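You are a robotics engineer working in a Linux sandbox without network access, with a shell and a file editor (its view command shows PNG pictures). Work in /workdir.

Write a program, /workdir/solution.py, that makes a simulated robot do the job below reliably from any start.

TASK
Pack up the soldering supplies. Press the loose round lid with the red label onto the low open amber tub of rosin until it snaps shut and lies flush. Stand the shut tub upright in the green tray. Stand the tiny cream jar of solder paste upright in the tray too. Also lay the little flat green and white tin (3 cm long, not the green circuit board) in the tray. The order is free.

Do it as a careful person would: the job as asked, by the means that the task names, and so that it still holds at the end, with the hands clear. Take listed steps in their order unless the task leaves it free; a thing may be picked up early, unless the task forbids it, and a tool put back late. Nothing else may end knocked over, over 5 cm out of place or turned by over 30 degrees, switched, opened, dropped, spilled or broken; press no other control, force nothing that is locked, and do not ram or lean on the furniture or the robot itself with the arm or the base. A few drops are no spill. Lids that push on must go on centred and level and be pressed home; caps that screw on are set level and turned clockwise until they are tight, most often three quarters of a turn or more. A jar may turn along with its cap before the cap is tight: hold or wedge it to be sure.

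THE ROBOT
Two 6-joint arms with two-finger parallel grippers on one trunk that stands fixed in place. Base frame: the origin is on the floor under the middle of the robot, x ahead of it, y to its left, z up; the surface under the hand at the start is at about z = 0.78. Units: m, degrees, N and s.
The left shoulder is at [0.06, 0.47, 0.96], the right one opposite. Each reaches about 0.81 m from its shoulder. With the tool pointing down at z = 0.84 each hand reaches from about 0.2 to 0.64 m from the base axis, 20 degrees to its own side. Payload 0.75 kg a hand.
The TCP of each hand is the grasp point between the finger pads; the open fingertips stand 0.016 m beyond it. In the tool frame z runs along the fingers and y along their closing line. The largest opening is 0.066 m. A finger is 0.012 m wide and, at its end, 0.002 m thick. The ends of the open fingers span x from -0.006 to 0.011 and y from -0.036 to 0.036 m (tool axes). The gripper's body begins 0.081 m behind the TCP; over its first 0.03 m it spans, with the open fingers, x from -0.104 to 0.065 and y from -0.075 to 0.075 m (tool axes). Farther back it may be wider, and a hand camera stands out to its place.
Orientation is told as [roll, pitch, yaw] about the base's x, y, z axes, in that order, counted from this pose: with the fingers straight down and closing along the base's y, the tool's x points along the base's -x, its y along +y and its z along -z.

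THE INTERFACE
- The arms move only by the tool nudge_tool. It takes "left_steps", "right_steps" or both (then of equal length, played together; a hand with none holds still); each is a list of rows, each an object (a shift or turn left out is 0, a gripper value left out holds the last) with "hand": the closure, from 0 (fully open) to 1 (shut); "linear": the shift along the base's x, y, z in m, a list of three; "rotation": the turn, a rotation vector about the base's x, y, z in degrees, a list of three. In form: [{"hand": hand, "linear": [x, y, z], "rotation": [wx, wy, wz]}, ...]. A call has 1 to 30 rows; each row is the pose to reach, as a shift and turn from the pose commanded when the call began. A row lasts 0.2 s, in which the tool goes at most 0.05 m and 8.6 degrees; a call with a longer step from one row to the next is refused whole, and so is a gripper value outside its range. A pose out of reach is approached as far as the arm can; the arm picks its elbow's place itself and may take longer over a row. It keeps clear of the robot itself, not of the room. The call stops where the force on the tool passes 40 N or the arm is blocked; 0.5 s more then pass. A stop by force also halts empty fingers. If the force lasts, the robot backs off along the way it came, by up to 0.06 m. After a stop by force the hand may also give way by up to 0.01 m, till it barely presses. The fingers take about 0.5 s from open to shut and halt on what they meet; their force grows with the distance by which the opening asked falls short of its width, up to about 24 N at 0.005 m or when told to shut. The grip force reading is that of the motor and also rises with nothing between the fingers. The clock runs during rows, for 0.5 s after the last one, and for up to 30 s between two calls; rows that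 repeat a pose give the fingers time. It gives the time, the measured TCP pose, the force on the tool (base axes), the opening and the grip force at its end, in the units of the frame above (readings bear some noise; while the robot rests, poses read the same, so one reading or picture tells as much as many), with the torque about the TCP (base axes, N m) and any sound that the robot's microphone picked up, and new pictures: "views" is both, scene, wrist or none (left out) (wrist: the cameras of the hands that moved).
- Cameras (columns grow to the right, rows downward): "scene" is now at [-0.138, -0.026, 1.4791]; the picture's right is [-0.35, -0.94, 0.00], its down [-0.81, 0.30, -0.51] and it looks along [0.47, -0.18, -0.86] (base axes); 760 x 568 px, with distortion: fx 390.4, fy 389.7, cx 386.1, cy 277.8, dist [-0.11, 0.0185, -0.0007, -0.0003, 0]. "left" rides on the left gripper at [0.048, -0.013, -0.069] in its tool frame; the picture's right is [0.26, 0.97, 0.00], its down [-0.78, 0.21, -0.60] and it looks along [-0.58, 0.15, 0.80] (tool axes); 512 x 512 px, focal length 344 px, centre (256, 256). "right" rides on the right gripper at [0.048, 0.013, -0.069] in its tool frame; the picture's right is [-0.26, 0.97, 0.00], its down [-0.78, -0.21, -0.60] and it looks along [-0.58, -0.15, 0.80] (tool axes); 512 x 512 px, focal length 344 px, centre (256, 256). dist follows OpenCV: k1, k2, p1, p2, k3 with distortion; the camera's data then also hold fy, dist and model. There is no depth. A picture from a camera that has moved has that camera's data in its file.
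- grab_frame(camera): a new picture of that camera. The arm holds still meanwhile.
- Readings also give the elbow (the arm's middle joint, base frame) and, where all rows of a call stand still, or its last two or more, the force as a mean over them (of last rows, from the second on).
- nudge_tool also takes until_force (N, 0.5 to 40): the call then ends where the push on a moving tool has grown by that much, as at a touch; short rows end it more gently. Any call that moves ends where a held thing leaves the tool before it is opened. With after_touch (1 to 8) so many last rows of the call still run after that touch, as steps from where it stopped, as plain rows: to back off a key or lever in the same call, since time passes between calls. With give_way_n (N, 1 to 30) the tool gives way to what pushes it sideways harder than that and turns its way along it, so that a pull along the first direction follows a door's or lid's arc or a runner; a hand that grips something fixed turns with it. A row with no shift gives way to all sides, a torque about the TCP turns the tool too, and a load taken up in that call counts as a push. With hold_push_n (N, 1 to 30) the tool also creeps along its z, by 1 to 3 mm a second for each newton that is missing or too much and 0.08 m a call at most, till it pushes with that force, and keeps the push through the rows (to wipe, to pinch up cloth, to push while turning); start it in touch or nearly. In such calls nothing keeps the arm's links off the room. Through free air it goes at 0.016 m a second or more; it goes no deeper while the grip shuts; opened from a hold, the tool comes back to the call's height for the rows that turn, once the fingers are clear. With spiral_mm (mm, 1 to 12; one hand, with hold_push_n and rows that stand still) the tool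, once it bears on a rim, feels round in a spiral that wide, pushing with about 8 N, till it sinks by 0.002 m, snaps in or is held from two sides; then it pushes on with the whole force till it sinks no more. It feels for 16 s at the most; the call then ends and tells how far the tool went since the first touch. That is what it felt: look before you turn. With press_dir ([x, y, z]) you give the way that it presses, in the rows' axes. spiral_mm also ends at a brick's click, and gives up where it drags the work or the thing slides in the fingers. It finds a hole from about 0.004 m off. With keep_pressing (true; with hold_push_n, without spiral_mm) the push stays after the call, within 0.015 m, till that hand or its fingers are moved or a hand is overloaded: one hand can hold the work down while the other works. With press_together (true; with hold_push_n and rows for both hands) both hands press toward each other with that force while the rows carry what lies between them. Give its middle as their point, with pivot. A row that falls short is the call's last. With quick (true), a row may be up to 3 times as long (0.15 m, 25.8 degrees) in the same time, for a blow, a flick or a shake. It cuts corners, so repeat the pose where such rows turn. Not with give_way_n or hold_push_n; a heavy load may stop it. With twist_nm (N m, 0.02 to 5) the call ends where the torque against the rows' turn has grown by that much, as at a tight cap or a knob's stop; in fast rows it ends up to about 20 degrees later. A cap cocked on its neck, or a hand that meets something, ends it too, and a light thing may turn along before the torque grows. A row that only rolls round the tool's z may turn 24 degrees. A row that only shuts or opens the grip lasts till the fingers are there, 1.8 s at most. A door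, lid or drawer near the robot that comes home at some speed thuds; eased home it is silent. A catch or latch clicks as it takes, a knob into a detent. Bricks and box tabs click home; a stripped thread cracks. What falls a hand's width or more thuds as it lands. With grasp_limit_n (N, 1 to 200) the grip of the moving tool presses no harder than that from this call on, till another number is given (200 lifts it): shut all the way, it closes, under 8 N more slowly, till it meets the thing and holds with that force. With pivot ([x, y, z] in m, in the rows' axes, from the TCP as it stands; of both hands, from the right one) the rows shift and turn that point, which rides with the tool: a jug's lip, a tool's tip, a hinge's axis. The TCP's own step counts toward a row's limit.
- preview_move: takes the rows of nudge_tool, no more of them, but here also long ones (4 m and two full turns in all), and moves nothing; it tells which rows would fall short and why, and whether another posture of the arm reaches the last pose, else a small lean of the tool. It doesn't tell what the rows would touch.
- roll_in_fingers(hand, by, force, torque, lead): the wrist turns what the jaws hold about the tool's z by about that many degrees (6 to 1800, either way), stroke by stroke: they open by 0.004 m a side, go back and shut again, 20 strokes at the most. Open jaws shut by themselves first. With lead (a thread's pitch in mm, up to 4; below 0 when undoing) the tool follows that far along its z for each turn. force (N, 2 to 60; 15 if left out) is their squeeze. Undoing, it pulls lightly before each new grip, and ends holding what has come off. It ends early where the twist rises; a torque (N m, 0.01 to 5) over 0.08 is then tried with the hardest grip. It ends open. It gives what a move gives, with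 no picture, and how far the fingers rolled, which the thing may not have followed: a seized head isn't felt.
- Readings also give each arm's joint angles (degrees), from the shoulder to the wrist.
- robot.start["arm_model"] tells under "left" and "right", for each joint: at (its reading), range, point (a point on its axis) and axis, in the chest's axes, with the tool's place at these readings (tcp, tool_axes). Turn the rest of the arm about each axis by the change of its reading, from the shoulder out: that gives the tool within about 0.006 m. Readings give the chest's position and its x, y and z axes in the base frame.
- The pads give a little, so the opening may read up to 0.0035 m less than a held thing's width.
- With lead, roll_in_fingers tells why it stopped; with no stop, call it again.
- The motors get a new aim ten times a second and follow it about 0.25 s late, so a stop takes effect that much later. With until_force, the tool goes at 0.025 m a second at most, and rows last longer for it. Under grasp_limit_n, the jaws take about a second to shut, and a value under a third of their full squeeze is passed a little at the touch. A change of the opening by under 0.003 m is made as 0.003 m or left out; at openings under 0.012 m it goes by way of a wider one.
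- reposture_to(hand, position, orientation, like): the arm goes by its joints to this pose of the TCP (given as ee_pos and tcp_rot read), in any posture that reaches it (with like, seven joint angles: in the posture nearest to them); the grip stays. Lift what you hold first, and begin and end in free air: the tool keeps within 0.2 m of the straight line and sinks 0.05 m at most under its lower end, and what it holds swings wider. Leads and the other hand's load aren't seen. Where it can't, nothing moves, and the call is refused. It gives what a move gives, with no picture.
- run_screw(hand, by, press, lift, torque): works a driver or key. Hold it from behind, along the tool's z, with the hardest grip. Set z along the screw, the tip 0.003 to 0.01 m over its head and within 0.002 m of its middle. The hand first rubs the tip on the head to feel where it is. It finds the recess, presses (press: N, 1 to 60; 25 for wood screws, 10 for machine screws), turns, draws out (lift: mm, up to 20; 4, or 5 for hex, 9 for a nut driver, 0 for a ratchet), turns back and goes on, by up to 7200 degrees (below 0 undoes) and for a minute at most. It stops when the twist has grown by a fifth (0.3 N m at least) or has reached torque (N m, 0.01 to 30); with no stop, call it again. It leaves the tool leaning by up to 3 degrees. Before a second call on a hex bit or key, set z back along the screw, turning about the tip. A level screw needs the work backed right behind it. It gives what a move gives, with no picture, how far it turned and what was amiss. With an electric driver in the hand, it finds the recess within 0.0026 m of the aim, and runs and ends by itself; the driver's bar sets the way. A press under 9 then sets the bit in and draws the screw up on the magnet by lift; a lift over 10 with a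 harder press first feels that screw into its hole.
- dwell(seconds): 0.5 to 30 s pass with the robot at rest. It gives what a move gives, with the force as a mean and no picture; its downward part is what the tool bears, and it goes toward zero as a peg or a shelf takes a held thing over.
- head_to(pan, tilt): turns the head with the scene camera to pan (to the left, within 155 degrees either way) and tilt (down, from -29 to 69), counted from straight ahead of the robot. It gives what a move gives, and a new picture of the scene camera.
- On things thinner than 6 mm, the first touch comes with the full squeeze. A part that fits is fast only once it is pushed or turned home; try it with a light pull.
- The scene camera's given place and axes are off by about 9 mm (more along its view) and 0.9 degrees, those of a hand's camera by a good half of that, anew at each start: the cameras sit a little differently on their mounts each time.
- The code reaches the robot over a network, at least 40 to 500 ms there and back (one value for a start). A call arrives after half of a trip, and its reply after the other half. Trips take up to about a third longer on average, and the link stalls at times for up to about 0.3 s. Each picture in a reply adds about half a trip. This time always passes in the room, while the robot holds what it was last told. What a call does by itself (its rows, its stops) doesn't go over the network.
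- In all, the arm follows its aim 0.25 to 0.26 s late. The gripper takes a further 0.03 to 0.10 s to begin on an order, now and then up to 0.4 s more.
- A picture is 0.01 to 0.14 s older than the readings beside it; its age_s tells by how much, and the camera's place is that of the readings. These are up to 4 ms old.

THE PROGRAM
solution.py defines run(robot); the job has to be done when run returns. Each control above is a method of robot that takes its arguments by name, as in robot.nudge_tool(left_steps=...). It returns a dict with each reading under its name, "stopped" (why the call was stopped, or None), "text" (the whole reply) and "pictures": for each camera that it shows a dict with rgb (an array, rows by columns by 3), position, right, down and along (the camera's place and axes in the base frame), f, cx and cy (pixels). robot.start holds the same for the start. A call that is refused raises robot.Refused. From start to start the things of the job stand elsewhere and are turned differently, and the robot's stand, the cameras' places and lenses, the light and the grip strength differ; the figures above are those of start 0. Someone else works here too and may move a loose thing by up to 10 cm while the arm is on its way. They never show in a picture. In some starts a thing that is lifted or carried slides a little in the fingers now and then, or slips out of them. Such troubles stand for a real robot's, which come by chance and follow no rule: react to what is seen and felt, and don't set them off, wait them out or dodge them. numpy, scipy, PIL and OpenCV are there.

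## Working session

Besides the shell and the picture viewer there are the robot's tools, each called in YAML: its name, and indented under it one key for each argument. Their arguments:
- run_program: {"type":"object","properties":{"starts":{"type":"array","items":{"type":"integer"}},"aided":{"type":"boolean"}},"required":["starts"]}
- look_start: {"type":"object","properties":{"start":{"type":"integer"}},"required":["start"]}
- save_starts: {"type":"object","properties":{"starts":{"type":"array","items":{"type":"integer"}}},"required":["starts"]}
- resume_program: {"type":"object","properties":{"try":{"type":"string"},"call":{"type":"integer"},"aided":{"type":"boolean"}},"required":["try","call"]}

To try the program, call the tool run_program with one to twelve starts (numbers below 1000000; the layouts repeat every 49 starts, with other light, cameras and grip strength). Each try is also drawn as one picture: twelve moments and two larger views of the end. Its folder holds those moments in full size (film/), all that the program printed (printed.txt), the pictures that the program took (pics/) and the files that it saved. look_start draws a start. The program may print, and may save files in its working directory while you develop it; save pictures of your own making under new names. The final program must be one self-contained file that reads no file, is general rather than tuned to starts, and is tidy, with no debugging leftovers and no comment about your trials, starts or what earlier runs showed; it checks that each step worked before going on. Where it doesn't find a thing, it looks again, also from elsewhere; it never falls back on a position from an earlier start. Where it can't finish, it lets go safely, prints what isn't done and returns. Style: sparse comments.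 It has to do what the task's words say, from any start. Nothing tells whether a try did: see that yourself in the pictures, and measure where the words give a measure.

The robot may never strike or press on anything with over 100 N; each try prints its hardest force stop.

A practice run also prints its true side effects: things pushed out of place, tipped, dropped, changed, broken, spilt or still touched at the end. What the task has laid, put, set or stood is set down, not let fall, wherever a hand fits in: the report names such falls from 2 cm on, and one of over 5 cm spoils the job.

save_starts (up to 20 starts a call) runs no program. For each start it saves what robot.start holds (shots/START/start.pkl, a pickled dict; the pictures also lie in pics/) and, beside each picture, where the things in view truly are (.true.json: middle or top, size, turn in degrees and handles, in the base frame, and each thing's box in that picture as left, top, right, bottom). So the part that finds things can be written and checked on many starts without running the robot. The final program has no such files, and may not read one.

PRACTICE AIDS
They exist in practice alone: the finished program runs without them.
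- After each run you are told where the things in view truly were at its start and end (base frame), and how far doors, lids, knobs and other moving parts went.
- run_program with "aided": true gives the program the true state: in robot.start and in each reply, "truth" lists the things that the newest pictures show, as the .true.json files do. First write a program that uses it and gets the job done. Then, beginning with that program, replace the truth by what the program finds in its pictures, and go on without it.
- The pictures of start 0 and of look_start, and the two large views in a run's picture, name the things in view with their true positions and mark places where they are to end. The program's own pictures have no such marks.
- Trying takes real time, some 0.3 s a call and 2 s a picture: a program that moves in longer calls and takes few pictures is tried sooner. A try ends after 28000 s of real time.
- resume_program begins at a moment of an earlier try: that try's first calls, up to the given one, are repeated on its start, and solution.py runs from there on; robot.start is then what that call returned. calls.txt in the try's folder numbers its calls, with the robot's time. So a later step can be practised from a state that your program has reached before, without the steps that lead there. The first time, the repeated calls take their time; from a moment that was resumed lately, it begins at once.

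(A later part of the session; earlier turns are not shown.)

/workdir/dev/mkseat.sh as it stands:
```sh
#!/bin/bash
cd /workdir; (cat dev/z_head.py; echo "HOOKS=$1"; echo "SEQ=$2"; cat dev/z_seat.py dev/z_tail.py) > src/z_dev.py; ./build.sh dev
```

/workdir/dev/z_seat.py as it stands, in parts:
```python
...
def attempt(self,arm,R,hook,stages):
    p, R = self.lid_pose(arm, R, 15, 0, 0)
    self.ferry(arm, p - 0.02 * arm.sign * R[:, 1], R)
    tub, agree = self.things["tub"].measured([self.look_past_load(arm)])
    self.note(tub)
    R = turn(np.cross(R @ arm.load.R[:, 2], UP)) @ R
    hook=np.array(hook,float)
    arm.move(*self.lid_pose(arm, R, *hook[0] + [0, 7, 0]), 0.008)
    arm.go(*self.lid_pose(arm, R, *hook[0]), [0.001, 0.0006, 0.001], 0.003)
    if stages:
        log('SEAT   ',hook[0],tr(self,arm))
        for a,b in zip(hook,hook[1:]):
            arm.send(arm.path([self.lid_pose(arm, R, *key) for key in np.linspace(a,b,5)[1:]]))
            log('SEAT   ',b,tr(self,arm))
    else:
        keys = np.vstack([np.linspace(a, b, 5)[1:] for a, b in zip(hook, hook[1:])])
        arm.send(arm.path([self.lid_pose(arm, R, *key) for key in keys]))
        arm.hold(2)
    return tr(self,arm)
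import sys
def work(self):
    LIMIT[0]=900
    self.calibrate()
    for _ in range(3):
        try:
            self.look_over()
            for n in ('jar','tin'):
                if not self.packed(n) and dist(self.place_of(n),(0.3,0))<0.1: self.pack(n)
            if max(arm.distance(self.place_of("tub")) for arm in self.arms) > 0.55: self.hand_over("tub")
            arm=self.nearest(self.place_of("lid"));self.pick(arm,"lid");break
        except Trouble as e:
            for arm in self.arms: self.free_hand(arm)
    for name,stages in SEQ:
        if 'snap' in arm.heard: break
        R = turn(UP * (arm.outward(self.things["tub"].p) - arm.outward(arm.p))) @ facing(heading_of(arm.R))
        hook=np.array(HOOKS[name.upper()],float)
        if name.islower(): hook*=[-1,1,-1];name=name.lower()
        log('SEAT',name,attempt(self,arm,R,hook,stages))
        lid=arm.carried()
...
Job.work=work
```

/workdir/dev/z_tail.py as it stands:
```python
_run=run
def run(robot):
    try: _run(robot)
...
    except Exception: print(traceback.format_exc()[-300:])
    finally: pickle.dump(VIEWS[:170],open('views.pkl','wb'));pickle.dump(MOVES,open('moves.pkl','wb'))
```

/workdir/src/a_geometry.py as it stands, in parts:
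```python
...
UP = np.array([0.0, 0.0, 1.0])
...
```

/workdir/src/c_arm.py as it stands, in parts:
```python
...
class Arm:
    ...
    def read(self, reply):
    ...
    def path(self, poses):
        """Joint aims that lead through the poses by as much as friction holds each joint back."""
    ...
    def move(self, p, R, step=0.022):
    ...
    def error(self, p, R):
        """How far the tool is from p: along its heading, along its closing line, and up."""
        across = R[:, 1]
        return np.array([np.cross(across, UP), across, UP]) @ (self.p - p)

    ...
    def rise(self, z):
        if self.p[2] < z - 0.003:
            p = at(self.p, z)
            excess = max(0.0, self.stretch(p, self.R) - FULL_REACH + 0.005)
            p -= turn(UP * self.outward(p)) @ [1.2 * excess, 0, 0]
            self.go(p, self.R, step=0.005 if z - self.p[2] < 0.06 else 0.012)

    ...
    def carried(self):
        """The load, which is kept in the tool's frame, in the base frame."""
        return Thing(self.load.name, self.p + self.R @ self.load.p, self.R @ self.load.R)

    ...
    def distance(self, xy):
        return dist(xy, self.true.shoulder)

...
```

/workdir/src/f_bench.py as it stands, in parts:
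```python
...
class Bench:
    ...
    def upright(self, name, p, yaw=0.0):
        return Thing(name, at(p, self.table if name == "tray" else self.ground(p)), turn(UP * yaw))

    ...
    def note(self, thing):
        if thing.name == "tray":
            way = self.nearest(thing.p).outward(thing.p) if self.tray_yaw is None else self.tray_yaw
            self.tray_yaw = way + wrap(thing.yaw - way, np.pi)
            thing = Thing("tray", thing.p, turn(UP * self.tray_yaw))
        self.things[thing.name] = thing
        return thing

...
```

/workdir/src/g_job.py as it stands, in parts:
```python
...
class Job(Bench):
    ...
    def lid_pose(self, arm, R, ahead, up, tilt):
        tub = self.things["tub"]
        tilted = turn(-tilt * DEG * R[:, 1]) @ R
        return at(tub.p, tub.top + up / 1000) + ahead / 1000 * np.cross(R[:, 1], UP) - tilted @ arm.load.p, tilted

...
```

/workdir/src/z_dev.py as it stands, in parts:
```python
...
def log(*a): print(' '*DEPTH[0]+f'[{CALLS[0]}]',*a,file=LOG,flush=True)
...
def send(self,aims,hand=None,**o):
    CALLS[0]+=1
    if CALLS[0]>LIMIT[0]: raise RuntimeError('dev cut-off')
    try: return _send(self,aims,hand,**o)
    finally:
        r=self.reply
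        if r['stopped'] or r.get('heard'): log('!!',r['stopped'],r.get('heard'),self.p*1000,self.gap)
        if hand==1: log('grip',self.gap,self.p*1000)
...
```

run_program:
  starts: [3,11,5,36]
  aided: true

```text
start 3: the program ran to its end; ended at 400 s after 238 calls; force stops 0; side effects: flux tub/cap is still touched; picture: runs/024_start3/film.png
truly, at the start (base frame, m): rosin tub middle [0.41, 0.045, 0.791], turned -66.0 degrees; solder wick tin middle [0.424, -0.023, 0.783], turned 164.0 degrees; finished tray top [0.44, -0.136, 0.784], turned -88.0 degrees; solder paste jar middle [0.3, 0.01, 0.795], turned -90.0 degrees; tray for finished repairs middle [0.44, -0.136, 0.793], turned -88.0 degrees; lid middle [0.3, 0.01, 0.807], turned -90.0 degrees; lid middle [0.33, 0.15, 0.784], turned -90.0 degrees; speaker board middle [0.525, 0.0, 0.781], turned -90.0 degrees; soldering iron middle [0.565, 0.126, 0.811], turned 0.0 degrees; iron rest middle [0.565, 0.135, 0.8], turned -90.0 degrees; yellow cloth middle [0.711, -0.234, 0.783], its own corners [[0.63, -0.162, 0.787], [0.64, -0.309, 0.783], [0.787, -0.304, 0.784], [0.774, -0.161, 0.783]], 100% lying open; spare battery middle [0.722, -0.075, 0.782], turned 94.0 degrees
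truly, at the end (base frame, m): rosin tub middle [0.27, 0.043, 0.791], turned -75.0 degrees; solder wick tin middle [0.424, -0.023, 0.783], turned 164.0 degrees; finished tray top [0.44, -0.136, 0.784], turned -88.0 degrees; solder paste jar middle [0.377, -0.138, 0.799], turned -135.0 degrees; lid middle [0.269, 0.044, 0.804], turned -96.0 degrees; lid middle [0.377, -0.138, 0.811], turned -135.0 degrees; tray for finished repairs middle [0.44, -0.136, 0.793], turned -88.0 degrees; speaker board middle [0.525, 0.0, 0.781], turned -90.0 degrees; iron rest middle [0.565, 0.135, 0.8], turned -90.0 degrees; soldering iron middle [0.565, 0.126, 0.811], turned 0.0 degrees; brass wool middle [0.675, 0.1, 0.794]; brass wool pot middle [0.675, 0.1, 0.795], turned -90.0 degrees
truly, parts that move: station heat knob turns from -120 (shut) to 120 (open) degrees: -120 at the start, -120 to -120 on the way, -120 at the end
Traceback (most recent call last):
  File "solution.py", line 1257, in run
    try: _run(robot)
         ~~~~^^^^^^^
  File "solution.py", line 1127, in run
    job.work()
    ~~~~~~~~^^
  File "solution.py", line 1253, in work
    raise RuntimeError('end')
RuntimeError: end

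start 11: the program ran to its end; ended at 504 s after 259 calls; force stops 0; side effects: flux tub/cap is still touched; picture: runs/024_start11/film.png
truly, at the start (base frame, m): rosin tub middle [0.413, 0.049, 0.791], turned 12.0 degrees; solder wick tin middle [0.338, -0.04, 0.783], turned -9.0 degrees; finished tray top [0.382, -0.289, 0.784], turned 32.0 degrees; solder paste jar middle [0.3, -0.09, 0.795], turned -90.0 degrees; lid middle [0.33, 0.05, 0.784], turned -90.0 degrees; lid middle [0.3, -0.09, 0.807], turned -90.0 degrees; tray for finished repairs middle [0.382, -0.289, 0.793], turned 32.0 degrees; soldering iron middle [0.565, 0.026, 0.811], turned 0.0 degrees; speaker board middle [0.525, -0.1, 0.781], turned -90.0 degrees; iron rest middle [0.565, 0.035, 0.8], turned -90.0 degrees; brass wool middle [0.675, 0.0, 0.794]; brass wool pot middle [0.675, 0.0, 0.795], turned -90.0 degrees; yellow cloth middle [0.711, -0.334, 0.783], its own corners [[0.63, -0.262, 0.787], [0.64, -0.409, 0.783], [0.787, -0.404, 0.784], [0.774, -0.261, 0.783]], 100% lying open; iron cord middle [0.552, 0.298, 0.786]; screw dish middle [0.695, 0.1, 0.787], turned -90.0 degrees; spare battery middle [0.722, -0.175, 0.782], turned 94.0 degrees
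truly, at the end (base frame, m): rosin tub middle [0.285, 0.032, 0.791], turned -15.0 degrees; solder wick tin middle [0.373, -0.274, 0.787], turned -115.0 degrees; finished tray top [0.382, -0.289, 0.784], turned 32.0 degrees; solder paste jar middle [0.348, -0.236, 0.799], turned -29.0 degrees; lid middle [0.287, 0.031, 0.806], turned -99.0 degrees; tray for finished repairs middle [0.382, -0.289, 0.793], turned 32.0 degrees; lid middle [0.348, -0.236, 0.811], turned -29.0 degrees; speaker board middle [0.525, -0.1, 0.781], turned -90.0 degrees; soldering iron middle [0.565, 0.026, 0.811], turned 0.0 degrees; iron rest middle [0.565, 0.035, 0.8], turned -90.0 degrees; iron cord middle [0.552, 0.298, 0.786]; brass wool middle [0.675, 0.0, 0.794]; brass wool pot middle [0.675, 0.0, 0.795], turned -90.0 degrees; screw dish middle [0.695, 0.1, 0.787], turned -90.0 degrees; yellow cloth middle [0.711, -0.334, 0.783], its own corners [[0.63, -0.262, 0.787], [0.64, -0.409, 0.783], [0.787, -0.404, 0.784], [0.774, -0.261, 0.783]], 100% lying open
truly, parts that move: station heat knob turns from -120 (shut) to 120 (open) degrees: -120 at the start, -120 to -120 on the way, -120 at the end; station power switch turns from -10 (shut) to 10 (open) degrees: -10 at the start, -10 to -10 on the way, -10 at the end
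Traceback (most recent call last):
  File "solution.py", line 1257, in run
    try: _run(robot)
         ~~~~^^^^^^^
  File "solution.py", line 1127, in run
    job.work()
    ~~~~~~~~^^
  File "solution.py", line 1253, in work
    raise RuntimeError('end')
RuntimeError: end

start 5: the program ran to its end; ended at 437 s after 246 calls; force stops 0; side effects: flux tub/cap is still touched; picture: runs/024_start5/film.png
truly, at the start (base frame, m): rosin tub middle [0.461, 0.109, 0.791], turned -26.0 degrees; solder wick tin middle [0.475, 0.013, 0.783], turned -116.0 degrees; finished tray top [0.352, -0.144, 0.784], turned 55.0 degrees; solder paste jar middle [0.3, 0.01, 0.795], turned -90.0 degrees; lid middle [0.33, 0.15, 0.784], turned -90.0 degrees; tray for finished repairs middle [0.352, -0.144, 0.793], turned 55.0 degrees; lid middle [0.3, 0.01, 0.807], turned -90.0 degrees; soldering iron middle [0.565, 0.126, 0.811], turned 0.0 degrees; iron rest middle [0.565, 0.135, 0.8], turned -90.0 degrees; speaker board middle [0.525, 0.0, 0.781], turned -90.0 degrees; brass wool middle [0.675, 0.1, 0.794]; iron cord middle [0.552, 0.398, 0.786]; brass wool pot middle [0.675, 0.1, 0.795], turned -90.0 degrees; screw dish middle [0.695, 0.2, 0.787], turned -90.0 degrees
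truly, at the end (base frame, m): rosin tub middle [0.279, 0.049, 0.791], turned -50.0 degrees; solder wick tin middle [0.475, 0.013, 0.783], turned -116.0 degrees; finished tray top [0.352, -0.144, 0.784], turned 55.0 degrees; solder paste jar middle [0.311, -0.114, 0.799], turned -104.0 degrees; lid middle [0.279, 0.05, 0.802], turned -103.0 degrees; lid middle [0.311, -0.114, 0.811], turned -104.0 degrees; tray for finished repairs middle [0.352, -0.144, 0.793], turned 55.0 degrees; speaker board middle [0.525, 0.0, 0.781], turned -90.0 degrees; iron rest middle [0.565, 0.135, 0.8], turned -90.0 degrees; soldering iron middle [0.565, 0.126, 0.811], turned 0.0 degrees; brass wool middle [0.675, 0.1, 0.794]; brass wool pot middle [0.675, 0.1, 0.795], turned -90.0 degrees; top drawer middle [0.442, 0.0, 0.421], slid to 0.0 (shut 0.0, open 0.273); screw dish middle [0.695, 0.2, 0.787], turned -90.0 degrees; iron cord middle [0.552, 0.398, 0.786]
truly, parts that move: station heat knob turns from -120 (shut) to 120 (open) degrees: -120 at the start, -120 to -120 on the way, -120 at the end; top drawer slides from 0 (shut) to 273 (open) mm: 0 at the start, 0 to 0 on the way, 0 at the end
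Traceback (most recent call last):
  File "solution.py", line 1257, in run
    try: _run(robot)
         ~~~~^^^^^^^
  File "solution.py", line 1127, in run
    job.work()
    ~~~~~~~~^^
  File "solution.py", line 1253, in work
    raise RuntimeError('end')
RuntimeError: end

start 36: the program ran to its end; ended at 514 s after 292 calls; force stops 0; side effects: flux tub/cap is still touched; picture: runs/024_start36/film.png
truly, at the start (base frame, m): rosin tub middle [0.478, 0.098, 0.791], turned 62.0 degrees; solder wick tin middle [0.368, -0.018, 0.783], turned -88.0 degrees; finished tray top [0.407, -0.196, 0.784], turned 126.0 degrees; solder paste jar middle [0.3, -0.04, 0.795], turned -90.0 degrees; lid middle [0.33, 0.1, 0.784], turned -90.0 degrees; lid middle [0.3, -0.04, 0.807], turned -90.0 degrees; tray for finished repairs middle [0.407, -0.196, 0.793], turned 126.0 degrees; soldering iron middle [0.565, 0.076, 0.811], turned 0.0 degrees; speaker board middle [0.525, -0.05, 0.781], turned -90.0 degrees; iron rest middle [0.565, 0.085, 0.8], turned -90.0 degrees; brass wool middle [0.675, 0.05, 0.794]; brass wool pot middle [0.675, 0.05, 0.795], turned -90.0 degrees; iron cord middle [0.552, 0.348, 0.786]; screw dish middle [0.695, 0.15, 0.787], turned -90.0 degrees; yellow cloth middle [0.711, -0.284, 0.783], its own corners [[0.63, -0.212, 0.787], [0.64, -0.359, 0.783], [0.787, -0.354, 0.784], [0.774, -0.211, 0.783]], 100% lying open; spare battery middle [0.722, -0.125, 0.782], turned 94.0 degrees
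truly, at the end (base frame, m): rosin tub middle [0.275, 0.046, 0.791], turned 15.0 degrees; solder wick tin middle [0.393, -0.207, 0.787], turned -135.0 degrees; finished tray top [0.407, -0.196, 0.784], turned 126.0 degrees; solder paste jar middle [0.357, -0.233, 0.799], turned -120.0 degrees; lid middle [0.275, 0.046, 0.802], turned -97.0 degrees; lid middle [0.357, -0.233, 0.811], turned -120.0 degrees; speaker board middle [0.525, -0.05, 0.781], turned -90.0 degrees; tray for finished repairs middle [0.407, -0.196, 0.793], turned 126.0 degrees; soldering iron middle [0.565, 0.076, 0.811], turned 0.0 degrees; iron rest middle [0.565, 0.085, 0.8], turned -90.0 degrees; brass wool middle [0.675, 0.05, 0.794]; brass wool pot middle [0.675, 0.05, 0.795], turned -90.0 degrees; iron cord middle [0.552, 0.348, 0.786]; screw dish middle [0.695, 0.15, 0.787], turned -90.0 degrees
truly, parts that move: station heat knob turns from -120 (shut) to 120 (open) degrees: -120 at the start, -120 to -120 on the way, -120 at the end; station power switch turns from -10 (shut) to 10 (open) degrees: -10 at the start, -10 to -10 on the way, -10 at the end
Traceback (most recent call last):
  File "solution.py", line 1257, in run
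    try: _run(robot)
         ~~~~^^^^^^^
  File "solution.py", line 1127, in run
    job.work()
    ~~~~~~~~^^
  File "solution.py", line 1253, in work
    raise RuntimeError('end')
RuntimeError: end
```

```bash
cd /workdir && for d in runs/024*; do echo $d; grep -E "SEAT|!!|TROUBLE" $d/trace.txt | cut -c1-150; done
```

```text
runs/024_start11
[140] SEAT b true a  5.3 s  0.6 z805 t2 tub94/280 | est a -3.3 s -0.3 u  0.6 t2.0
[161] SEAT b true a  4.1 s -0.1 z805 t2 tub87/280 | est a -3.3 s -1.2 u  0.3 t2.1
[180] SEAT b true a  0.0 s  0.0 z802 t0 tub82/279 | est a -4.0 s -0.4 u -3.3 t0.2
[192] SEAT b true a  4.1 s -0.1 z806 t1 tub73/280 | est a -3.4 s -0.5 u  1.1 t0.9
[204] SEAT b true a  4.1 s -0.1 z806 t1 tub66/280 | est a -2.3 s  0.3 u  0.7 t1.3
[216] SEAT b true a -0.3 s -1.0 z803 t0 tub62/282 | est a -5.9 s  0.3 u -1.5 t0.3
[226] SEAT b true a -0.3 s -1.0 z802 t0 tub57/282 | est a -4.9 s -0.1 u -3.0 t0.2
[234] SEAT b true a  0.0 s  0.0 z803 t0 tub53/283 | est a -5.1 s  0.9 u -1.8 t0.1
[251] SEAT b true a -1.0 s  0.3 z802 t0 tub47/283 | est a -3.6 s  0.2 u -3.4 t0.2
[259] SEAT b true a  1.5 s  1.7 z806 t1 tub40/284 | est a -3.9 s  0.7 u  1.4 t0.4
runs/024_start3
[120] SEAT b true a  0.0 s  0.0 z802 t1 tub120/264 | est a -6.3 s -0.5 u -4.9 t0.2
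[140] SEAT b true a  3.6 s  0.5 z806 t1 tub111/264 | est a -4.5 s -0.8 u -0.8 t1.4
[151] SEAT b true a  0.0 s  0.0 z803 t1 tub106/264 | est a -5.1 s -0.9 u -3.8 t0.2
[162] SEAT b true a  0.0 s  0.0 z802 t1 tub103/263 | est a -4.9 s -0.6 u -4.7 t0.1
[176] SEAT b true a  2.2 s  0.0 z806 t1 tub98/264 | est a -3.1 s -0.3 u  0.0 t0.5
[188] SEAT b true a -0.9 s  0.4 z802 t0 tub93/262 | est a -6.3 s -1.2 u -4.9 t0.4
[197] SEAT b true a  0.0 s  0.0 z802 t0 tub90/262 | est a -4.5 s  0.2 u -4.8 t0.1
[209] SEAT b true a -0.9 s  0.4 z803 t1 tub88/262 | est a -4.7 s -0.1 u -3.7 t0.2
[218] SEAT b true a  0.0 s  0.0 z802 t1 tub83/261 | est a -4.9 s -1.3 u -4.7 t0.3
[238] SEAT b true a -1.3 s -0.4 z804 t0 tub83/261 | est a -3.8 s -0.2 u -2.1 t0.1
runs/024_start36
 [73] pick(right, tin) TROUBLE the tin is not where it was
[73] pack(tin) TROUBLE the tin is not where it was
[181] SEAT b true a  5.4 s -0.5 z806 t1 tub125/261 | est a -2.7 s -0.5 u  1.1 t1.2
[200] SEAT b true a  1.8 s  1.3 z806 t1 tub121/260 | est a -3.0 s  0.4 u  1.9 t0.8
[214] SEAT b true a  2.7 s  0.9 z807 t1 tub117/261 | est a -3.1 s  0.4 u  2.2 t0.9
[225] SEAT b true a  0.0 s  0.0 z802 t1 tub112/261 | est a -4.8 s  0.3 u -2.8 t0.3
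[233] SEAT b true a  3.6 s  0.4 z807 t1 tub107/261 | est a -2.4 s -0.1 u  2.1 t0.8
[243] SEAT b true a  1.3 s  0.4 z806 t1 tub103/261 | est a -2.5 s -0.8 u  1.8 t0.6
[256] SEAT b true a  5.4 s -0.5 z805 t3 tub97/262 | est a -1.7 s  0.9 u  0.8 t2.6
[269] SEAT b true a -0.5 s -0.9 z802 t1 tub95/263 | est a -2.5 s -0.1 u -2.6 t0.7
[282] SEAT b true a  1.3 s  0.4 z806 t0 tub91/263 | est a -3.5 s  0.5 u  1.3 t0.1
[292] SEAT b true a  0.0 s  0.0 z802 t1 tub88/265 | est a -4.3 s  1.6 u -2.6 t0.4
runs/024_start5
[125] SEAT b true a  4.5 s -0.0 z806 t1 tub132/266 | est a -4.5 s -0.6 u  0.8 t1.2
[146] SEAT b true a  0.0 s  0.0 z801 t0 tub128/266 | est a -4.7 s  0.3 u -3.3 t0.1
[160] SEAT b true a -0.5 s -0.9 z802 t0 tub123/267 | est a -4.9 s -0.1 u -3.3 t0.2
[171] SEAT b true a  5.4 s -0.5 z806 t1 tub118/267 | est a -2.3 s  0.2 u  0.8 t1.2
[184] SEAT b true a  4.5 s -0.1 z806 t1 tub109/268 | est a -4.1 s  0.4 u  0.9 t0.7
[197] SEAT b true a -0.9 s  0.5 z802 t0 tub104/267 | est a -5.0 s -0.8 u -3.0 t0.4
[212] SEAT b true a  0.0 s  0.0 z802 t0 tub99/267 | est a -3.9 s -0.5 u -3.2 t0.3
[222] SEAT b true a  4.0 s  1.3 z806 t1 tub92/267 | est a -3.0 s  1.3 u  0.8 t0.9
[231] SEAT b true a  0.0 s  0.0 z805 t1 tub89/269 | est a -2.5 s  0.7 u  0.5 t0.6
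[246] SEAT b true a -0.9 s  0.5 z802 t0 tub84/271 | est a -6.1 s  1.1 u -3.2 t0.2
```

```bash
cd /workdir && python3 - <<'EOF'
s=open('dev/z_seat.py').read()
s=s.replace("if arm.distance(self.things['tub'].p)>0.555 or name.islower()","if name.islower()")
s=s.replace("""        log('SEAT',name,attempt(self,arm,R,hook,stages))
""","""        log('SEAT',name,attempt(self,arm,R,hook,stages))
        lid=arm.carried()
        if lid.p[2]<self.things['tub'].top-0.0015 and arm.distance(lid.p)>0.548:
            arm.move(arm.p+0.001*UP-0.022*np.cross(R[:,1],UP),arm.R,0.003)
            self.note(self.upright('tub',arm.carried().p))
""")
s=s.replace("    raise RuntimeError('end')\n","    arm.rise(0.86);sys.exit()\n").replace("def work(self):","import sys\ndef work(self):")
s=s.replace("arm.rise(0.86);sys.exit()","arm.rise(0.86);raise RuntimeError('end')")
open('dev/z_seat.py','w').write(s)
t=open('dev/z_tail.py').read()
t=t.replace("except Exception: print(traceback.format_exc()[-300:])","except RuntimeError as e: print(e)\n    except Exception: print(traceback.format_exc()[-300:])")
open('dev/z_tail.py','w').write(t)
EOF
dev/mkseat.sh "{'C':[[-6,9,13],[-6,4,13],[2,3.5,13],[3.5,-0.5,5],[5,-5,0]]}" "[('C',0)]*10+[('C',1)]"
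```

```text
(no output)
```

run_program:
  starts: [3,11,5,36]
  aided: true

```text
start 3: the program ran to its end; ended at 467 s after 261 calls; force stops 0; side effects: flux tub/cap is still touched; picture: runs/025_start3/film.png
truly, at the start (base frame, m): rosin tub middle [0.41, 0.045, 0.791], turned -66.0 degrees; solder wick tin middle [0.424, -0.023, 0.783], turned 164.0 degrees; finished tray top [0.44, -0.136, 0.784], turned -88.0 degrees; solder paste jar middle [0.3, 0.01, 0.795], turned -90.0 degrees; tray for finished repairs middle [0.44, -0.136, 0.793], turned -88.0 degrees; lid middle [0.3, 0.01, 0.807], turned -90.0 degrees; lid middle [0.33, 0.15, 0.784], turned -90.0 degrees; speaker board middle [0.525, 0.0, 0.781], turned -90.0 degrees; soldering iron middle [0.565, 0.126, 0.811], turned 0.0 degrees; iron rest middle [0.565, 0.135, 0.8], turned -90.0 degrees; yellow cloth middle [0.711, -0.234, 0.783], its own corners [[0.63, -0.162, 0.787], [0.64, -0.309, 0.783], [0.787, -0.304, 0.784], [0.774, -0.161, 0.783]], 100% lying open; spare battery middle [0.722, -0.075, 0.782], turned 94.0 degrees
truly, at the end (base frame, m): rosin tub middle [0.293, -0.005, 0.791], turned -94.0 degrees; finished tray top [0.44, -0.136, 0.784], turned -88.0 degrees; solder paste jar middle [0.378, -0.137, 0.799], turned -134.0 degrees; lid middle [0.293, -0.005, 0.847], turned -96.0 degrees; lid middle [0.378, -0.137, 0.811], turned -134.0 degrees; tray for finished repairs middle [0.44, -0.136, 0.793], turned -88.0 degrees; brass wool middle [0.675, 0.1, 0.794]; brass wool pot middle [0.675, 0.1, 0.795], turned -90.0 degrees; new speaker middle [0.725, -0.015, 0.782], turned -90.0 degrees; spare battery middle [0.722, -0.075, 0.782], turned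 94.0 degrees
truly, parts that move: station heat knob turns from -120 (shut) to 120 (open) degrees: -120 at the start, -120 to -120 on the way, -120 at the end
end

start 11: the program ran to its end; ended at 528 s after 273 calls; force stops 0; side effects: flux tub/cap is still touched; picture: runs/025_start11/film.png
truly, at the start (base frame, m): rosin tub middle [0.413, 0.049, 0.791], turned 12.0 degrees; solder wick tin middle [0.338, -0.04, 0.783], turned -9.0 degrees; finished tray top [0.382, -0.289, 0.784], turned 32.0 degrees; solder paste jar middle [0.3, -0.09, 0.795], turned -90.0 degrees; lid middle [0.33, 0.05, 0.784], turned -90.0 degrees; lid middle [0.3, -0.09, 0.807], turned -90.0 degrees; tray for finished repairs middle [0.382, -0.289, 0.793], turned 32.0 degrees; soldering iron middle [0.565, 0.026, 0.811], turned 0.0 degrees; speaker board middle [0.525, -0.1, 0.781], turned -90.0 degrees; iron rest middle [0.565, 0.035, 0.8], turned -90.0 degrees; brass wool middle [0.675, 0.0, 0.794]; brass wool pot middle [0.675, 0.0, 0.795], turned -90.0 degrees; yellow cloth middle [0.711, -0.334, 0.783], its own corners [[0.63, -0.262, 0.787], [0.64, -0.409, 0.783], [0.787, -0.404, 0.784], [0.774, -0.261, 0.783]], 100% lying open; iron cord middle [0.552, 0.298, 0.786]; screw dish middle [0.695, 0.1, 0.787], turned -90.0 degrees; spare battery middle [0.722, -0.175, 0.782], turned 94.0 degrees
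truly, at the end (base frame, m): rosin tub middle [0.307, -0.042, 0.791], turned 7.0 degrees; solder wick tin middle [0.371, -0.274, 0.787], turned -129.0 degrees; finished tray top [0.381, -0.29, 0.784], turned 32.0 degrees; solder paste jar middle [0.346, -0.239, 0.799], turned -43.0 degrees; lid middle [0.307, -0.042, 0.846], turned -95.0 degrees; lid middle [0.346, -0.239, 0.811], turned -43.0 degrees; speaker board middle [0.525, -0.1, 0.781], turned -90.0 degrees; tray for finished repairs middle [0.381, -0.29, 0.793], turned 32.0 degrees; brass wool middle [0.675, 0.0, 0.794]; brass wool pot middle [0.675, 0.0, 0.795], turned -90.0 degrees; screw dish middle [0.695, 0.1, 0.787], turned -90.0 degrees; iron cord middle [0.552, 0.298, 0.786]; new speaker middle [0.725, -0.115, 0.782], turned -90.0 degrees; spare battery middle [0.722, -0.175, 0.782], turned 94.0 degrees; yellow cloth middle [0.711, -0.334, 0.783], its own corners [[0.63, -0.262, 0.787], [0.64, -0.409, 0.783], [0.787, -0.404, 0.784], [0.774, -0.261, 0.783]], 100% lying open
truly, parts that move: station heat knob turns from -120 (shut) to 120 (open) degrees: -120 at the start, -120 to -120 on the way, -120 at the end; station power switch turns from -10 (shut) to 10 (open) degrees: -10 at the start, -10 to -10 on the way, -10 at the end
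end

start 5: the program ran to its end; ended at 518 s after 286 calls; force stops 0; side effects: none; picture: runs/025_start5/film.png
truly, at the start (base frame, m): rosin tub middle [0.461, 0.109, 0.791], turned -26.0 degrees; solder wick tin middle [0.475, 0.013, 0.783], turned -116.0 degrees; finished tray top [0.352, -0.144, 0.784], turned 55.0 degrees; solder paste jar middle [0.3, 0.01, 0.795], turned -90.0 degrees; lid middle [0.33, 0.15, 0.784], turned -90.0 degrees; tray for finished repairs middle [0.352, -0.144, 0.793], turned 55.0 degrees; lid middle [0.3, 0.01, 0.807], turned -90.0 degrees; soldering iron middle [0.565, 0.126, 0.811], turned 0.0 degrees; iron rest middle [0.565, 0.135, 0.8], turned -90.0 degrees; speaker board middle [0.525, 0.0, 0.781], turned -90.0 degrees; brass wool middle [0.675, 0.1, 0.794]; iron cord middle [0.552, 0.398, 0.786]; brass wool pot middle [0.675, 0.1, 0.795], turned -90.0 degrees; screw dish middle [0.695, 0.2, 0.787], turned -90.0 degrees
truly, at the end (base frame, m): rosin tub middle [0.309, -0.028, 0.791], turned -34.0 degrees; solder wick tin middle [0.475, 0.013, 0.783], turned -116.0 degrees; finished tray top [0.355, -0.151, 0.784], turned 55.0 degrees; solder paste jar middle [0.314, -0.122, 0.799], turned -104.0 degrees; iron cord middle [0.552, 0.398, 0.786]; tray for finished repairs middle [0.355, -0.151, 0.793], turned 55.0 degrees; lid middle [0.314, -0.122, 0.811], turned -104.0 degrees; station heat knob middle [0.649, 0.414, 0.807], turned to -120.0 degrees (shut -120.0, open 120.0); SIM adapter middle [0.632, 0.423, 0.781], turned 4.0 degrees; soldering iron middle [0.565, 0.126, 0.811], turned 0.0 degrees; plastic card middle [0.665, 0.457, 0.78], turned -178.0 degrees; soldering station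 middle [0.688, 0.394, 0.805], turned -148.0 degrees; iron rest middle [0.565, 0.135, 0.8], turned -90.0 degrees; sticker film middle [0.678, 0.504, 0.781], turned -166.0 degrees; lid middle [0.298, 0.045, 0.784], turned -103.0 degrees
truly, parts that move: station heat knob turns from -120 (shut) to 120 (open) degrees: -120 at the start, -120 to -120 on the way, -120 at the end; top drawer slides from 0 (shut) to 273 (open) mm: 0 at the start, 0 to 0 on the way, 0 at the end
Giving up: a pose is out of reach.
Not done: the tub is not shut.
Not done: the tin is not in the tray.
Not done: the shut tub is not in the tray.

start 36: the program ran to its end; ended at 382 s after 207 calls; force stops 0; side effects: flux tub/cap is still touched; picture: runs/025_start36/film.png
truly, at the start (base frame, m): rosin tub middle [0.478, 0.098, 0.791], turned 62.0 degrees; solder wick tin middle [0.368, -0.018, 0.783], turned -88.0 degrees; finished tray top [0.407, -0.196, 0.784], turned 126.0 degrees; solder paste jar middle [0.3, -0.04, 0.795], turned -90.0 degrees; lid middle [0.33, 0.1, 0.784], turned -90.0 degrees; lid middle [0.3, -0.04, 0.807], turned -90.0 degrees; tray for finished repairs middle [0.407, -0.196, 0.793], turned 126.0 degrees; soldering iron middle [0.565, 0.076, 0.811], turned 0.0 degrees; speaker board middle [0.525, -0.05, 0.781], turned -90.0 degrees; iron rest middle [0.565, 0.085, 0.8], turned -90.0 degrees; brass wool middle [0.675, 0.05, 0.794]; brass wool pot middle [0.675, 0.05, 0.795], turned -90.0 degrees; iron cord middle [0.552, 0.348, 0.786]; screw dish middle [0.695, 0.15, 0.787], turned -90.0 degrees; yellow cloth middle [0.711, -0.284, 0.783], its own corners [[0.63, -0.212, 0.787], [0.64, -0.359, 0.783], [0.787, -0.354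, 0.784], [0.774, -0.211, 0.783]], 100% lying open; spare battery middle [0.722, -0.125, 0.782], turned 94.0 degrees
truly, at the end (base frame, m): rosin tub middle [0.301, -0.002, 0.829], turned 44.0 degrees; solder wick tin middle [0.392, -0.207, 0.787], turned -148.0 degrees; finished tray top [0.407, -0.196, 0.784], turned 126.0 degrees; solder paste jar middle [0.358, -0.233, 0.799], turned -105.0 degrees; lid middle [0.301, -0.002, 0.838], turned -97.0 degrees; tray for finished repairs middle [0.407, -0.196, 0.793], turned 126.0 degrees; lid middle [0.358, -0.233, 0.811], turned -105.0 degrees; speaker board middle [0.525, -0.05, 0.781], turned -90.0 degrees; brass wool middle [0.675, 0.05, 0.794]; brass wool pot middle [0.675, 0.05, 0.795], turned -90.0 degrees; screw dish middle [0.695, 0.15, 0.787], turned -90.0 degrees; new speaker middle [0.725, -0.065, 0.782], turned -90.0 degrees; iron cord middle [0.552, 0.348, 0.786]; spare battery middle [0.722, -0.125, 0.782], turned 94.0 degrees
truly, parts that move: station heat knob turns from -120 (shut) to 120 (open) degrees: -120 at the start, -120 to -120 on the way, -120 at the end; station power switch turns from -10 (shut) to 10 (open) degrees: -10 at the start, -10 to -10 on the way, -10 at the end
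end
```

```bash
cd /workdir && for d in runs/025*; do echo $d; grep -E "SEAT|!!|TROUBLE" $d/trace.txt | cut -c1-150; done
```

```text
runs/025_start11
[142] SEAT C true a  9.1 s  2.6 z807 t1 tub104/279 | est a  8.9 s  1.6 u  1.6 t1.0
[156] SEAT C true a  1.0 s -0.3 z801 t0 tub112/281 | est a  6.1 s  1.0 u -3.4 t0.1
[166] SEAT C true a  0.0 s  0.0 z802 t0 tub97/280 | est a  6.6 s -0.5 u -3.1 t0.1
[176] SEAT C true a  5.6 s  1.5 z806 t0 tub101/280 | est a  7.6 s  1.2 u  1.6 t0.3
[189] SEAT C true a  1.5 s  1.6 z806 t1 tub109/280 | est a  7.2 s  1.8 u  1.5 t0.8
[198] SEAT C true a  2.2 s  0.4 z806 t1 tub117/280 | est a  7.6 s  0.4 u  1.5 t0.4
[207] SEAT C true a  0.9 s  2.9 z806 t1 tub126/279 | est a  7.9 s  1.6 u  1.3 t0.7
[217] SEAT C true a  0.6 s  1.9 z806 t1 tub133/279 | est a  6.6 s  1.0 u  1.3 t0.6
[232] SEAT C true a  1.3 s  0.6 z806 t1 tub141/278 | est a  6.9 s  0.0 u  1.3 t0.6
[252] SEAT C true a  1.3 s  0.6 z806 t1 tub149/278 | est a  7.5 s  0.8 u  1.2 t0.4
[261] SEAT    [-6.  9. 13.] true a -7.3 s  0.3 z814 t13 tub151/278 | est a -6.7 s  0.3 u  9.3 t13.0
[263] SEAT    [-6.  4. 13.] true a -5.1 s  0.6 z810 t13 tub149/279 | est a -5.0 s  0.6 u  4.9 t13.4
[265] SEAT    [  2.    3.5  13. ] true a -1.0 s  0.3 z810 t13 tub152/279 | est a  2.2 s -0.4 u  4.9 t13.1
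[267] SEAT    [ 3.5 -0.5  5. ] true a  0.3 s  0.9 z804 t5 tub156/277 | est a  4.0 s  0.0 u -0.3 t5.4
[269] SEAT    [ 5. -5.  0.] true a  1.0 s -0.3 z801 t1 tub154/280 | est a  5.5 s  0.3 u -3.4 t0.5
[270] SEAT C true a  0.0 s  0.0 z801 t1 tub155/280 | est a  5.6 s  0.3 u -3.4 t0.4
runs/025_start3
[90] hand_over(tub) TROUBLE the tub is not where it was
[133] SEAT C true a  0.9 s -0.4 z803 t1 tub132/263 | est a  5.3 s -0.7 u -3.3 t0.1
[147] SEAT C true a  4.5 s  0.0 z807 t1 tub138/261 | est a  6.3 s -0.4 u -0.3 t0.4
[159] SEAT C true a  0.0 s  0.0 z802 t1 tub144/260 | est a  4.3 s -0.2 u -5.1 t0.1
[169] SEAT C true a  0.0 s  0.0 z803 t1 tub153/259 | est a  6.4 s -0.5 u -4.3 t0.2
[182] SEAT C true a  0.0 s  0.0 z803 t1 tub138/258 | est a  5.3 s -0.6 u -3.4 t0.1
[194] SEAT C true a  0.0 s  0.0 z803 t0 tub144/259 | est a  5.4 s -0.8 u -4.1 t0.1
[205] SEAT C true a  0.5 s  0.9 z803 t1 tub150/257 | est a  5.8 s -1.5 u -4.1 t0.2
[220] SEAT C true a  5.4 s -0.5 z807 t1 tub153/256 | est a  6.6 s -0.5 u -0.3 t0.4
[230] SEAT C true a  4.0 s -0.9 z807 t1 tub154/258 | est a  6.3 s -0.1 u -0.4 t0.1
[241] SEAT C true a  7.6 s -0.5 z807 t1 tub154/258 | est a  7.6 s -1.0 u -0.0 t0.5
[250] SEAT    [-6.  9. 13.] true a -5.8 s -0.4 z816 t14 tub154/258 | est a -5.5 s -0.6 u  9.2 t13.6
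[252] SEAT    [-6.  4. 13.] true a -4.9 s -0.9 z813 t14 tub152/259 | est a -4.9 s -1.0 u  6.6 t13.4
[254] SEAT    [  2.    3.5  13. ] true a  0.0 s  0.0 z810 t13 tub156/257 | est a  1.0 s -0.9 u  3.2 t12.9
[256] SEAT    [ 3.5 -0.5  5. ] true a  0.5 s  0.9 z806 t5 tub156/258 | est a  3.0 s  0.1 u -1.4 t5.0
[258] SEAT    [ 5. -5.  0.] true a  0.9 s -0.5 z803 t0 tub162/257 | est a  5.7 s -0.1 u -4.2 t0.3
[259] SEAT C true a  0.9 s -0.5 z803 t0 tub162/257 | est a  5.8 s -0.0 u -4.1 t0.3
runs/025_start36
[142] SEAT C true a  0.9 s -0.4 z802 t1 tub136/264 | est a  7.9 s  0.3 u -2.8 t0.4
[151] SEAT C true a  0.0 s  0.0 z802 t1 tub145/265 | est a  5.9 s  0.6 u -2.9 t0.7
[164] SEAT C true a  0.0 s  0.0 z802 t1 tub152/266 | est a  5.6 s  0.1 u -2.0 t0.5
[172] SEAT C true a  0.0 s  0.0 z802 t1 tub161/266 | est a  6.4 s  0.2 u -2.1 t0.5
[181] SEAT C true a  0.9 s -0.5 z803 t1 tub148/267 | est a  7.8 s  0.1 u -1.5 t0.6
[190] SEAT C true a  4.5 s -0.0 z807 t1 tub152/266 | est a  7.7 s -1.6 u  2.4 t0.9
[204] SEAT C true a  0.0 s  0.0 z802 t4 tub161/267 | est a  9.4 s -0.4 u -2.0 t3.9
 [205] !! None snap [304.7  -6.3 819.9] 0.06
runs/025_start5
 [79] pick(left, tub) TROUBLE the tub is not where it was
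[79] hand_over(tub) TROUBLE the tub is not where it was
[142] SEAT C true a  0.9 s -0.4 z802 t1 tub138/261 | est a  6.9 s -1.1 u -2.2 t0.6
[150] SEAT C true a  0.4 s  0.9 z806 t1 tub146/261 | est a  7.4 s  1.4 u  1.8 t0.4
[160] SEAT C true a  1.8 s  1.4 z808 t4 tub153/262 | est a  9.3 s  0.9 u  3.8 t3.9
[178] SEAT C true a  8.0 s  0.5 z809 t1 tub154/261 | est a  7.9 s -0.1 u  5.1 t1.3
[194] SEAT C true a  3.1 s  1.8 z808 t4 tub161/261 | est a  9.0 s  1.0 u  4.0 t3.8
[215] SEAT C true a 10.3 s  0.5 z810 t1 tub162/260 | est a  9.3 s -0.5 u  5.2 t0.8
[230] SEAT C true a  3.6 s  0.5 z808 t4 tub167/262 | est a  8.5 s  1.0 u  3.8 t3.9
[252] SEAT C true a  3.6 s  0.5 z808 t4 tub173/263 | est a  8.0 s  0.1 u  4.1 t3.8
```

```bash
cd /workdir && python3 - <<'EOF'
s=open('dev/z_seat.py').read()
s=s.replace("""    if stages:
        log""","""    if stages==2:
        out=[]
        for a,b in zip(hook,hook[1:]):
            out.append(np.round(arm.error(*self.lid_pose(arm,R,*a))*1000,1).tolist())
            arm.send(arm.path([self.lid_pose(arm, R, *key) for key in np.linspace(a,b,6)[1:]]))
        log('SEAT      ',out)
    elif stages:
        log""")
s=s.replace("[0.001, 0.0006, 0.001], 0.003)","[0.002, 0.0006, 0.001], 0.003)")
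s=s.replace("if lid.p[2]<self.things['tub'].top-0.0015 and arm.distance(lid.p)>0.548:","if lid.p[2]<self.things['tub'].top-0.0015 and arm.distance(lid.p)>0.546:")
open('dev/z_seat.py','w').write(s)
EOF
dev/mkseat.sh "{'D':[[-6,3.5,12],[2,3,12],[3,-1.5,10],[4.5,-5.5,0]]}" "[('D',2)]*10"
```

```text
(no output)
```

run_program:
  starts: [3,11,5,36]
  aided: true

```text
start 3: the program ran to its end; ended at 454 s after 247 calls; force stops 0; side effects: flux tub/cap is still touched; picture: runs/026_start3/film.png
truly, at the start (base frame, m): rosin tub middle [0.41, 0.045, 0.791], turned -66.0 degrees; solder wick tin middle [0.424, -0.023, 0.783], turned 164.0 degrees; finished tray top [0.44, -0.136, 0.784], turned -88.0 degrees; solder paste jar middle [0.3, 0.01, 0.795], turned -90.0 degrees; tray for finished repairs middle [0.44, -0.136, 0.793], turned -88.0 degrees; lid middle [0.3, 0.01, 0.807], turned -90.0 degrees; lid middle [0.33, 0.15, 0.784], turned -90.0 degrees; speaker board middle [0.525, 0.0, 0.781], turned -90.0 degrees; soldering iron middle [0.565, 0.126, 0.811], turned 0.0 degrees; iron rest middle [0.565, 0.135, 0.8], turned -90.0 degrees; yellow cloth middle [0.711, -0.234, 0.783], its own corners [[0.63, -0.162, 0.787], [0.64, -0.309, 0.783], [0.787, -0.304, 0.784], [0.774, -0.161, 0.783]], 100% lying open; spare battery middle [0.722, -0.075, 0.782], turned 94.0 degrees
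truly, at the end (base frame, m): rosin tub middle [0.299, -0.005, 0.791], turned -86.0 degrees; finished tray top [0.44, -0.136, 0.784], turned -88.0 degrees; solder paste jar middle [0.378, -0.138, 0.799], turned -134.0 degrees; lid middle [0.299, -0.006, 0.843], turned -97.0 degrees; lid middle [0.378, -0.138, 0.811], turned -134.0 degrees; tray for finished repairs middle [0.44, -0.136, 0.793], turned -88.0 degrees; brass wool middle [0.675, 0.1, 0.794]; brass wool pot middle [0.675, 0.1, 0.795], turned -90.0 degrees; new speaker middle [0.725, -0.015, 0.782], turned -90.0 degrees; spare battery middle [0.722, -0.075, 0.782], turned 94.0 degrees
truly, parts that move: station heat knob turns from -120 (shut) to 120 (open) degrees: -120 at the start, -120 to -120 on the way, -120 at the end
end

start 11: the program ran to its end; ended at 509 s after 256 calls; force stops 0; side effects: flux tub/cap is still touched; picture: runs/026_start11/film.png
truly, at the start (base frame, m): rosin tub middle [0.413, 0.049, 0.791], turned 12.0 degrees; solder wick tin middle [0.338, -0.04, 0.783], turned -9.0 degrees; finished tray top [0.382, -0.289, 0.784], turned 32.0 degrees; solder paste jar middle [0.3, -0.09, 0.795], turned -90.0 degrees; lid middle [0.33, 0.05, 0.784], turned -90.0 degrees; lid middle [0.3, -0.09, 0.807], turned -90.0 degrees; tray for finished repairs middle [0.382, -0.289, 0.793], turned 32.0 degrees; soldering iron middle [0.565, 0.026, 0.811], turned 0.0 degrees; speaker board middle [0.525, -0.1, 0.781], turned -90.0 degrees; iron rest middle [0.565, 0.035, 0.8], turned -90.0 degrees; brass wool middle [0.675, 0.0, 0.794]; brass wool pot middle [0.675, 0.0, 0.795], turned -90.0 degrees; yellow cloth middle [0.711, -0.334, 0.783], its own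 corners [[0.63, -0.262, 0.787], [0.64, -0.409, 0.783], [0.787, -0.404, 0.784], [0.774, -0.261, 0.783]], 100% lying open; iron cord middle [0.552, 0.298, 0.786]; screw dish middle [0.695, 0.1, 0.787], turned -90.0 degrees; spare battery middle [0.722, -0.175, 0.782], turned 94.0 degrees
truly, at the end (base frame, m): rosin tub middle [0.298, -0.011, 0.791], turned 11.0 degrees; solder wick tin middle [0.375, -0.272, 0.787], turned -129.0 degrees; finished tray top [0.385, -0.285, 0.784], turned 32.0 degrees; solder paste jar middle [0.349, -0.234, 0.799], turned -45.0 degrees; lid middle [0.298, -0.012, 0.847], turned -96.0 degrees; lid middle [0.349, -0.234, 0.811], turned -45.0 degrees; speaker board middle [0.525, -0.1, 0.781], turned -90.0 degrees; tray for finished repairs middle [0.385, -0.285, 0.793], turned 32.0 degrees; soldering iron middle [0.565, 0.026, 0.811], turned 0.0 degrees; iron rest middle [0.565, 0.035, 0.8], turned -90.0 degrees; brass wool middle [0.675, 0.0, 0.794]; brass wool pot middle [0.675, 0.0, 0.795], turned -90.0 degrees; iron cord middle [0.552, 0.298, 0.786]; screw dish middle [0.695, 0.1, 0.787], turned -90.0 degrees; new speaker middle [0.725, -0.115, 0.782], turned -90.0 degrees; yellow cloth middle [0.711, -0.334, 0.783], its own corners [[0.63, -0.262, 0.787], [0.64, -0.409, 0.783], [0.787, -0.404, 0.784], [0.774, -0.261, 0.783]], 100% lying open
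truly, parts that move: station heat knob turns from -120 (shut) to 120 (open) degrees: -120 at the start, -120 to -120 on the way, -120 at the end; station power switch turns from -10 (shut) to 10 (open) degrees: -10 at the start, -10 to -10 on the way, -10 at the end
end

start 5: the program ran to its end; ended at 380 s after 204 calls; force stops 0; side effects: none; picture: runs/026_start5/film.png
truly, at the start (base frame, m): rosin tub middle [0.461, 0.109, 0.791], turned -26.0 degrees; solder wick tin middle [0.475, 0.013, 0.783], turned -116.0 degrees; finished tray top [0.352, -0.144, 0.784], turned 55.0 degrees; solder paste jar middle [0.3, 0.01, 0.795], turned -90.0 degrees; lid middle [0.33, 0.15, 0.784], turned -90.0 degrees; tray for finished repairs middle [0.352, -0.144, 0.793], turned 55.0 degrees; lid middle [0.3, 0.01, 0.807], turned -90.0 degrees; soldering iron middle [0.565, 0.126, 0.811], turned 0.0 degrees; iron rest middle [0.565, 0.135, 0.8], turned -90.0 degrees; speaker board middle [0.525, 0.0, 0.781], turned -90.0 degrees; brass wool middle [0.675, 0.1, 0.794]; iron cord middle [0.552, 0.398, 0.786]; brass wool pot middle [0.675, 0.1, 0.795], turned -90.0 degrees; screw dish middle [0.695, 0.2, 0.787], turned -90.0 degrees
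truly, at the end (base frame, m): rosin tub middle [0.315, -0.023, 0.791], turned -34.0 degrees; solder wick tin middle [0.475, 0.013, 0.783], turned -116.0 degrees; finished tray top [0.353, -0.145, 0.784], turned 54.0 degrees; solder paste jar middle [0.312, -0.115, 0.799], turned -105.0 degrees; iron cord middle [0.552, 0.398, 0.786]; tray for finished repairs middle [0.353, -0.145, 0.793], turned 54.0 degrees; lid middle [0.312, -0.115, 0.811], turned -105.0 degrees; station heat knob middle [0.649, 0.414, 0.807], turned to -120.0 degrees (shut -120.0, open 120.0); SIM adapter middle [0.632, 0.423, 0.781], turned 4.0 degrees; plastic card middle [0.665, 0.457, 0.78], turned -178.0 degrees; soldering iron middle [0.565, 0.126, 0.811], turned 0.0 degrees; soldering station middle [0.688, 0.394, 0.805], turned -148.0 degrees; lid middle [0.299, 0.051, 0.784], turned -102.0 degrees; sticker film middle [0.678, 0.504, 0.781], turned -166.0 degrees; iron rest middle [0.565, 0.135, 0.8], turned -90.0 degrees
truly, parts that move: station heat knob turns from -120 (shut) to 120 (open) degrees: -120 at the start, -120 to -120 on the way, -120 at the end; top drawer slides from 0 (shut) to 273 (open) mm: 0 at the start, 0 to 0 on the way, 0 at the end
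Giving up: a pose is out of reach.
Not done: the tub is not shut.
Not done: the tin is not in the tray.
Not done: the shut tub is not in the tray.

start 36: the program ran to its end; ended at 404 s after 232 calls; force stops 0; side effects: none; picture: runs/026_start36/film.png
truly, at the start (base frame, m): rosin tub middle [0.478, 0.098, 0.791], turned 62.0 degrees; solder wick tin middle [0.368, -0.018, 0.783], turned -88.0 degrees; finished tray top [0.407, -0.196, 0.784], turned 126.0 degrees; solder paste jar middle [0.3, -0.04, 0.795], turned -90.0 degrees; lid middle [0.33, 0.1, 0.784], turned -90.0 degrees; lid middle [0.3, -0.04, 0.807], turned -90.0 degrees; tray for finished repairs middle [0.407, -0.196, 0.793], turned 126.0 degrees; soldering iron middle [0.565, 0.076, 0.811], turned 0.0 degrees; speaker board middle [0.525, -0.05, 0.781], turned -90.0 degrees; iron rest middle [0.565, 0.085, 0.8], turned -90.0 degrees; brass wool middle [0.675, 0.05, 0.794]; brass wool pot middle [0.675, 0.05, 0.795], turned -90.0 degrees; iron cord middle [0.552, 0.348, 0.786]; screw dish middle [0.695, 0.15, 0.787], turned -90.0 degrees; yellow cloth middle [0.711, -0.284, 0.783], its own corners [[0.63, -0.212, 0.787], [0.64, -0.359, 0.783], [0.787, -0.354, 0.784], [0.774, -0.211, 0.783]], 100% lying open; spare battery middle [0.722, -0.125, 0.782], turned 94.0 degrees
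truly, at the end (base frame, m): rosin tub middle [0.304, -0.011, 0.791], turned 53.0 degrees; solder wick tin middle [0.395, -0.204, 0.787], turned -147.0 degrees; finished tray top [0.407, -0.196, 0.784], turned 126.0 degrees; solder paste jar middle [0.357, -0.233, 0.799], turned -119.0 degrees; lid middle [0.357, -0.233, 0.811], turned -119.0 degrees; iron cord middle [0.552, 0.348, 0.786]; tray for finished repairs middle [0.407, -0.196, 0.793], turned 126.0 degrees; station heat knob middle [0.649, 0.364, 0.807], turned to -120.0 degrees (shut -120.0, open 120.0); SIM adapter middle [0.632, 0.373, 0.781], turned 4.0 degrees; plastic card middle [0.666, 0.406, 0.78], turned -178.0 degrees; sticker film middle [0.678, 0.453, 0.781], turned -166.0 degrees; soldering station middle [0.688, 0.344, 0.805], turned -148.0 degrees; SIM adapter middle [0.696, 0.496, 0.78], turned -147.0 degrees; soldering iron middle [0.565, 0.076, 0.811], turned 0.0 degrees
truly, parts that move: station heat knob turns from -120 (shut) to 120 (open) degrees: -120 at the start, -120 to -120 on the way, -120 at the end; station power switch turns from -10 (shut) to 10 (open) degrees: -10 at the start, -10 to -10 on the way, -10 at the end
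Giving up: the lid has left the fingers.
Not done: the tub is not shut.
Not done: the shut tub is not in the tray.
```

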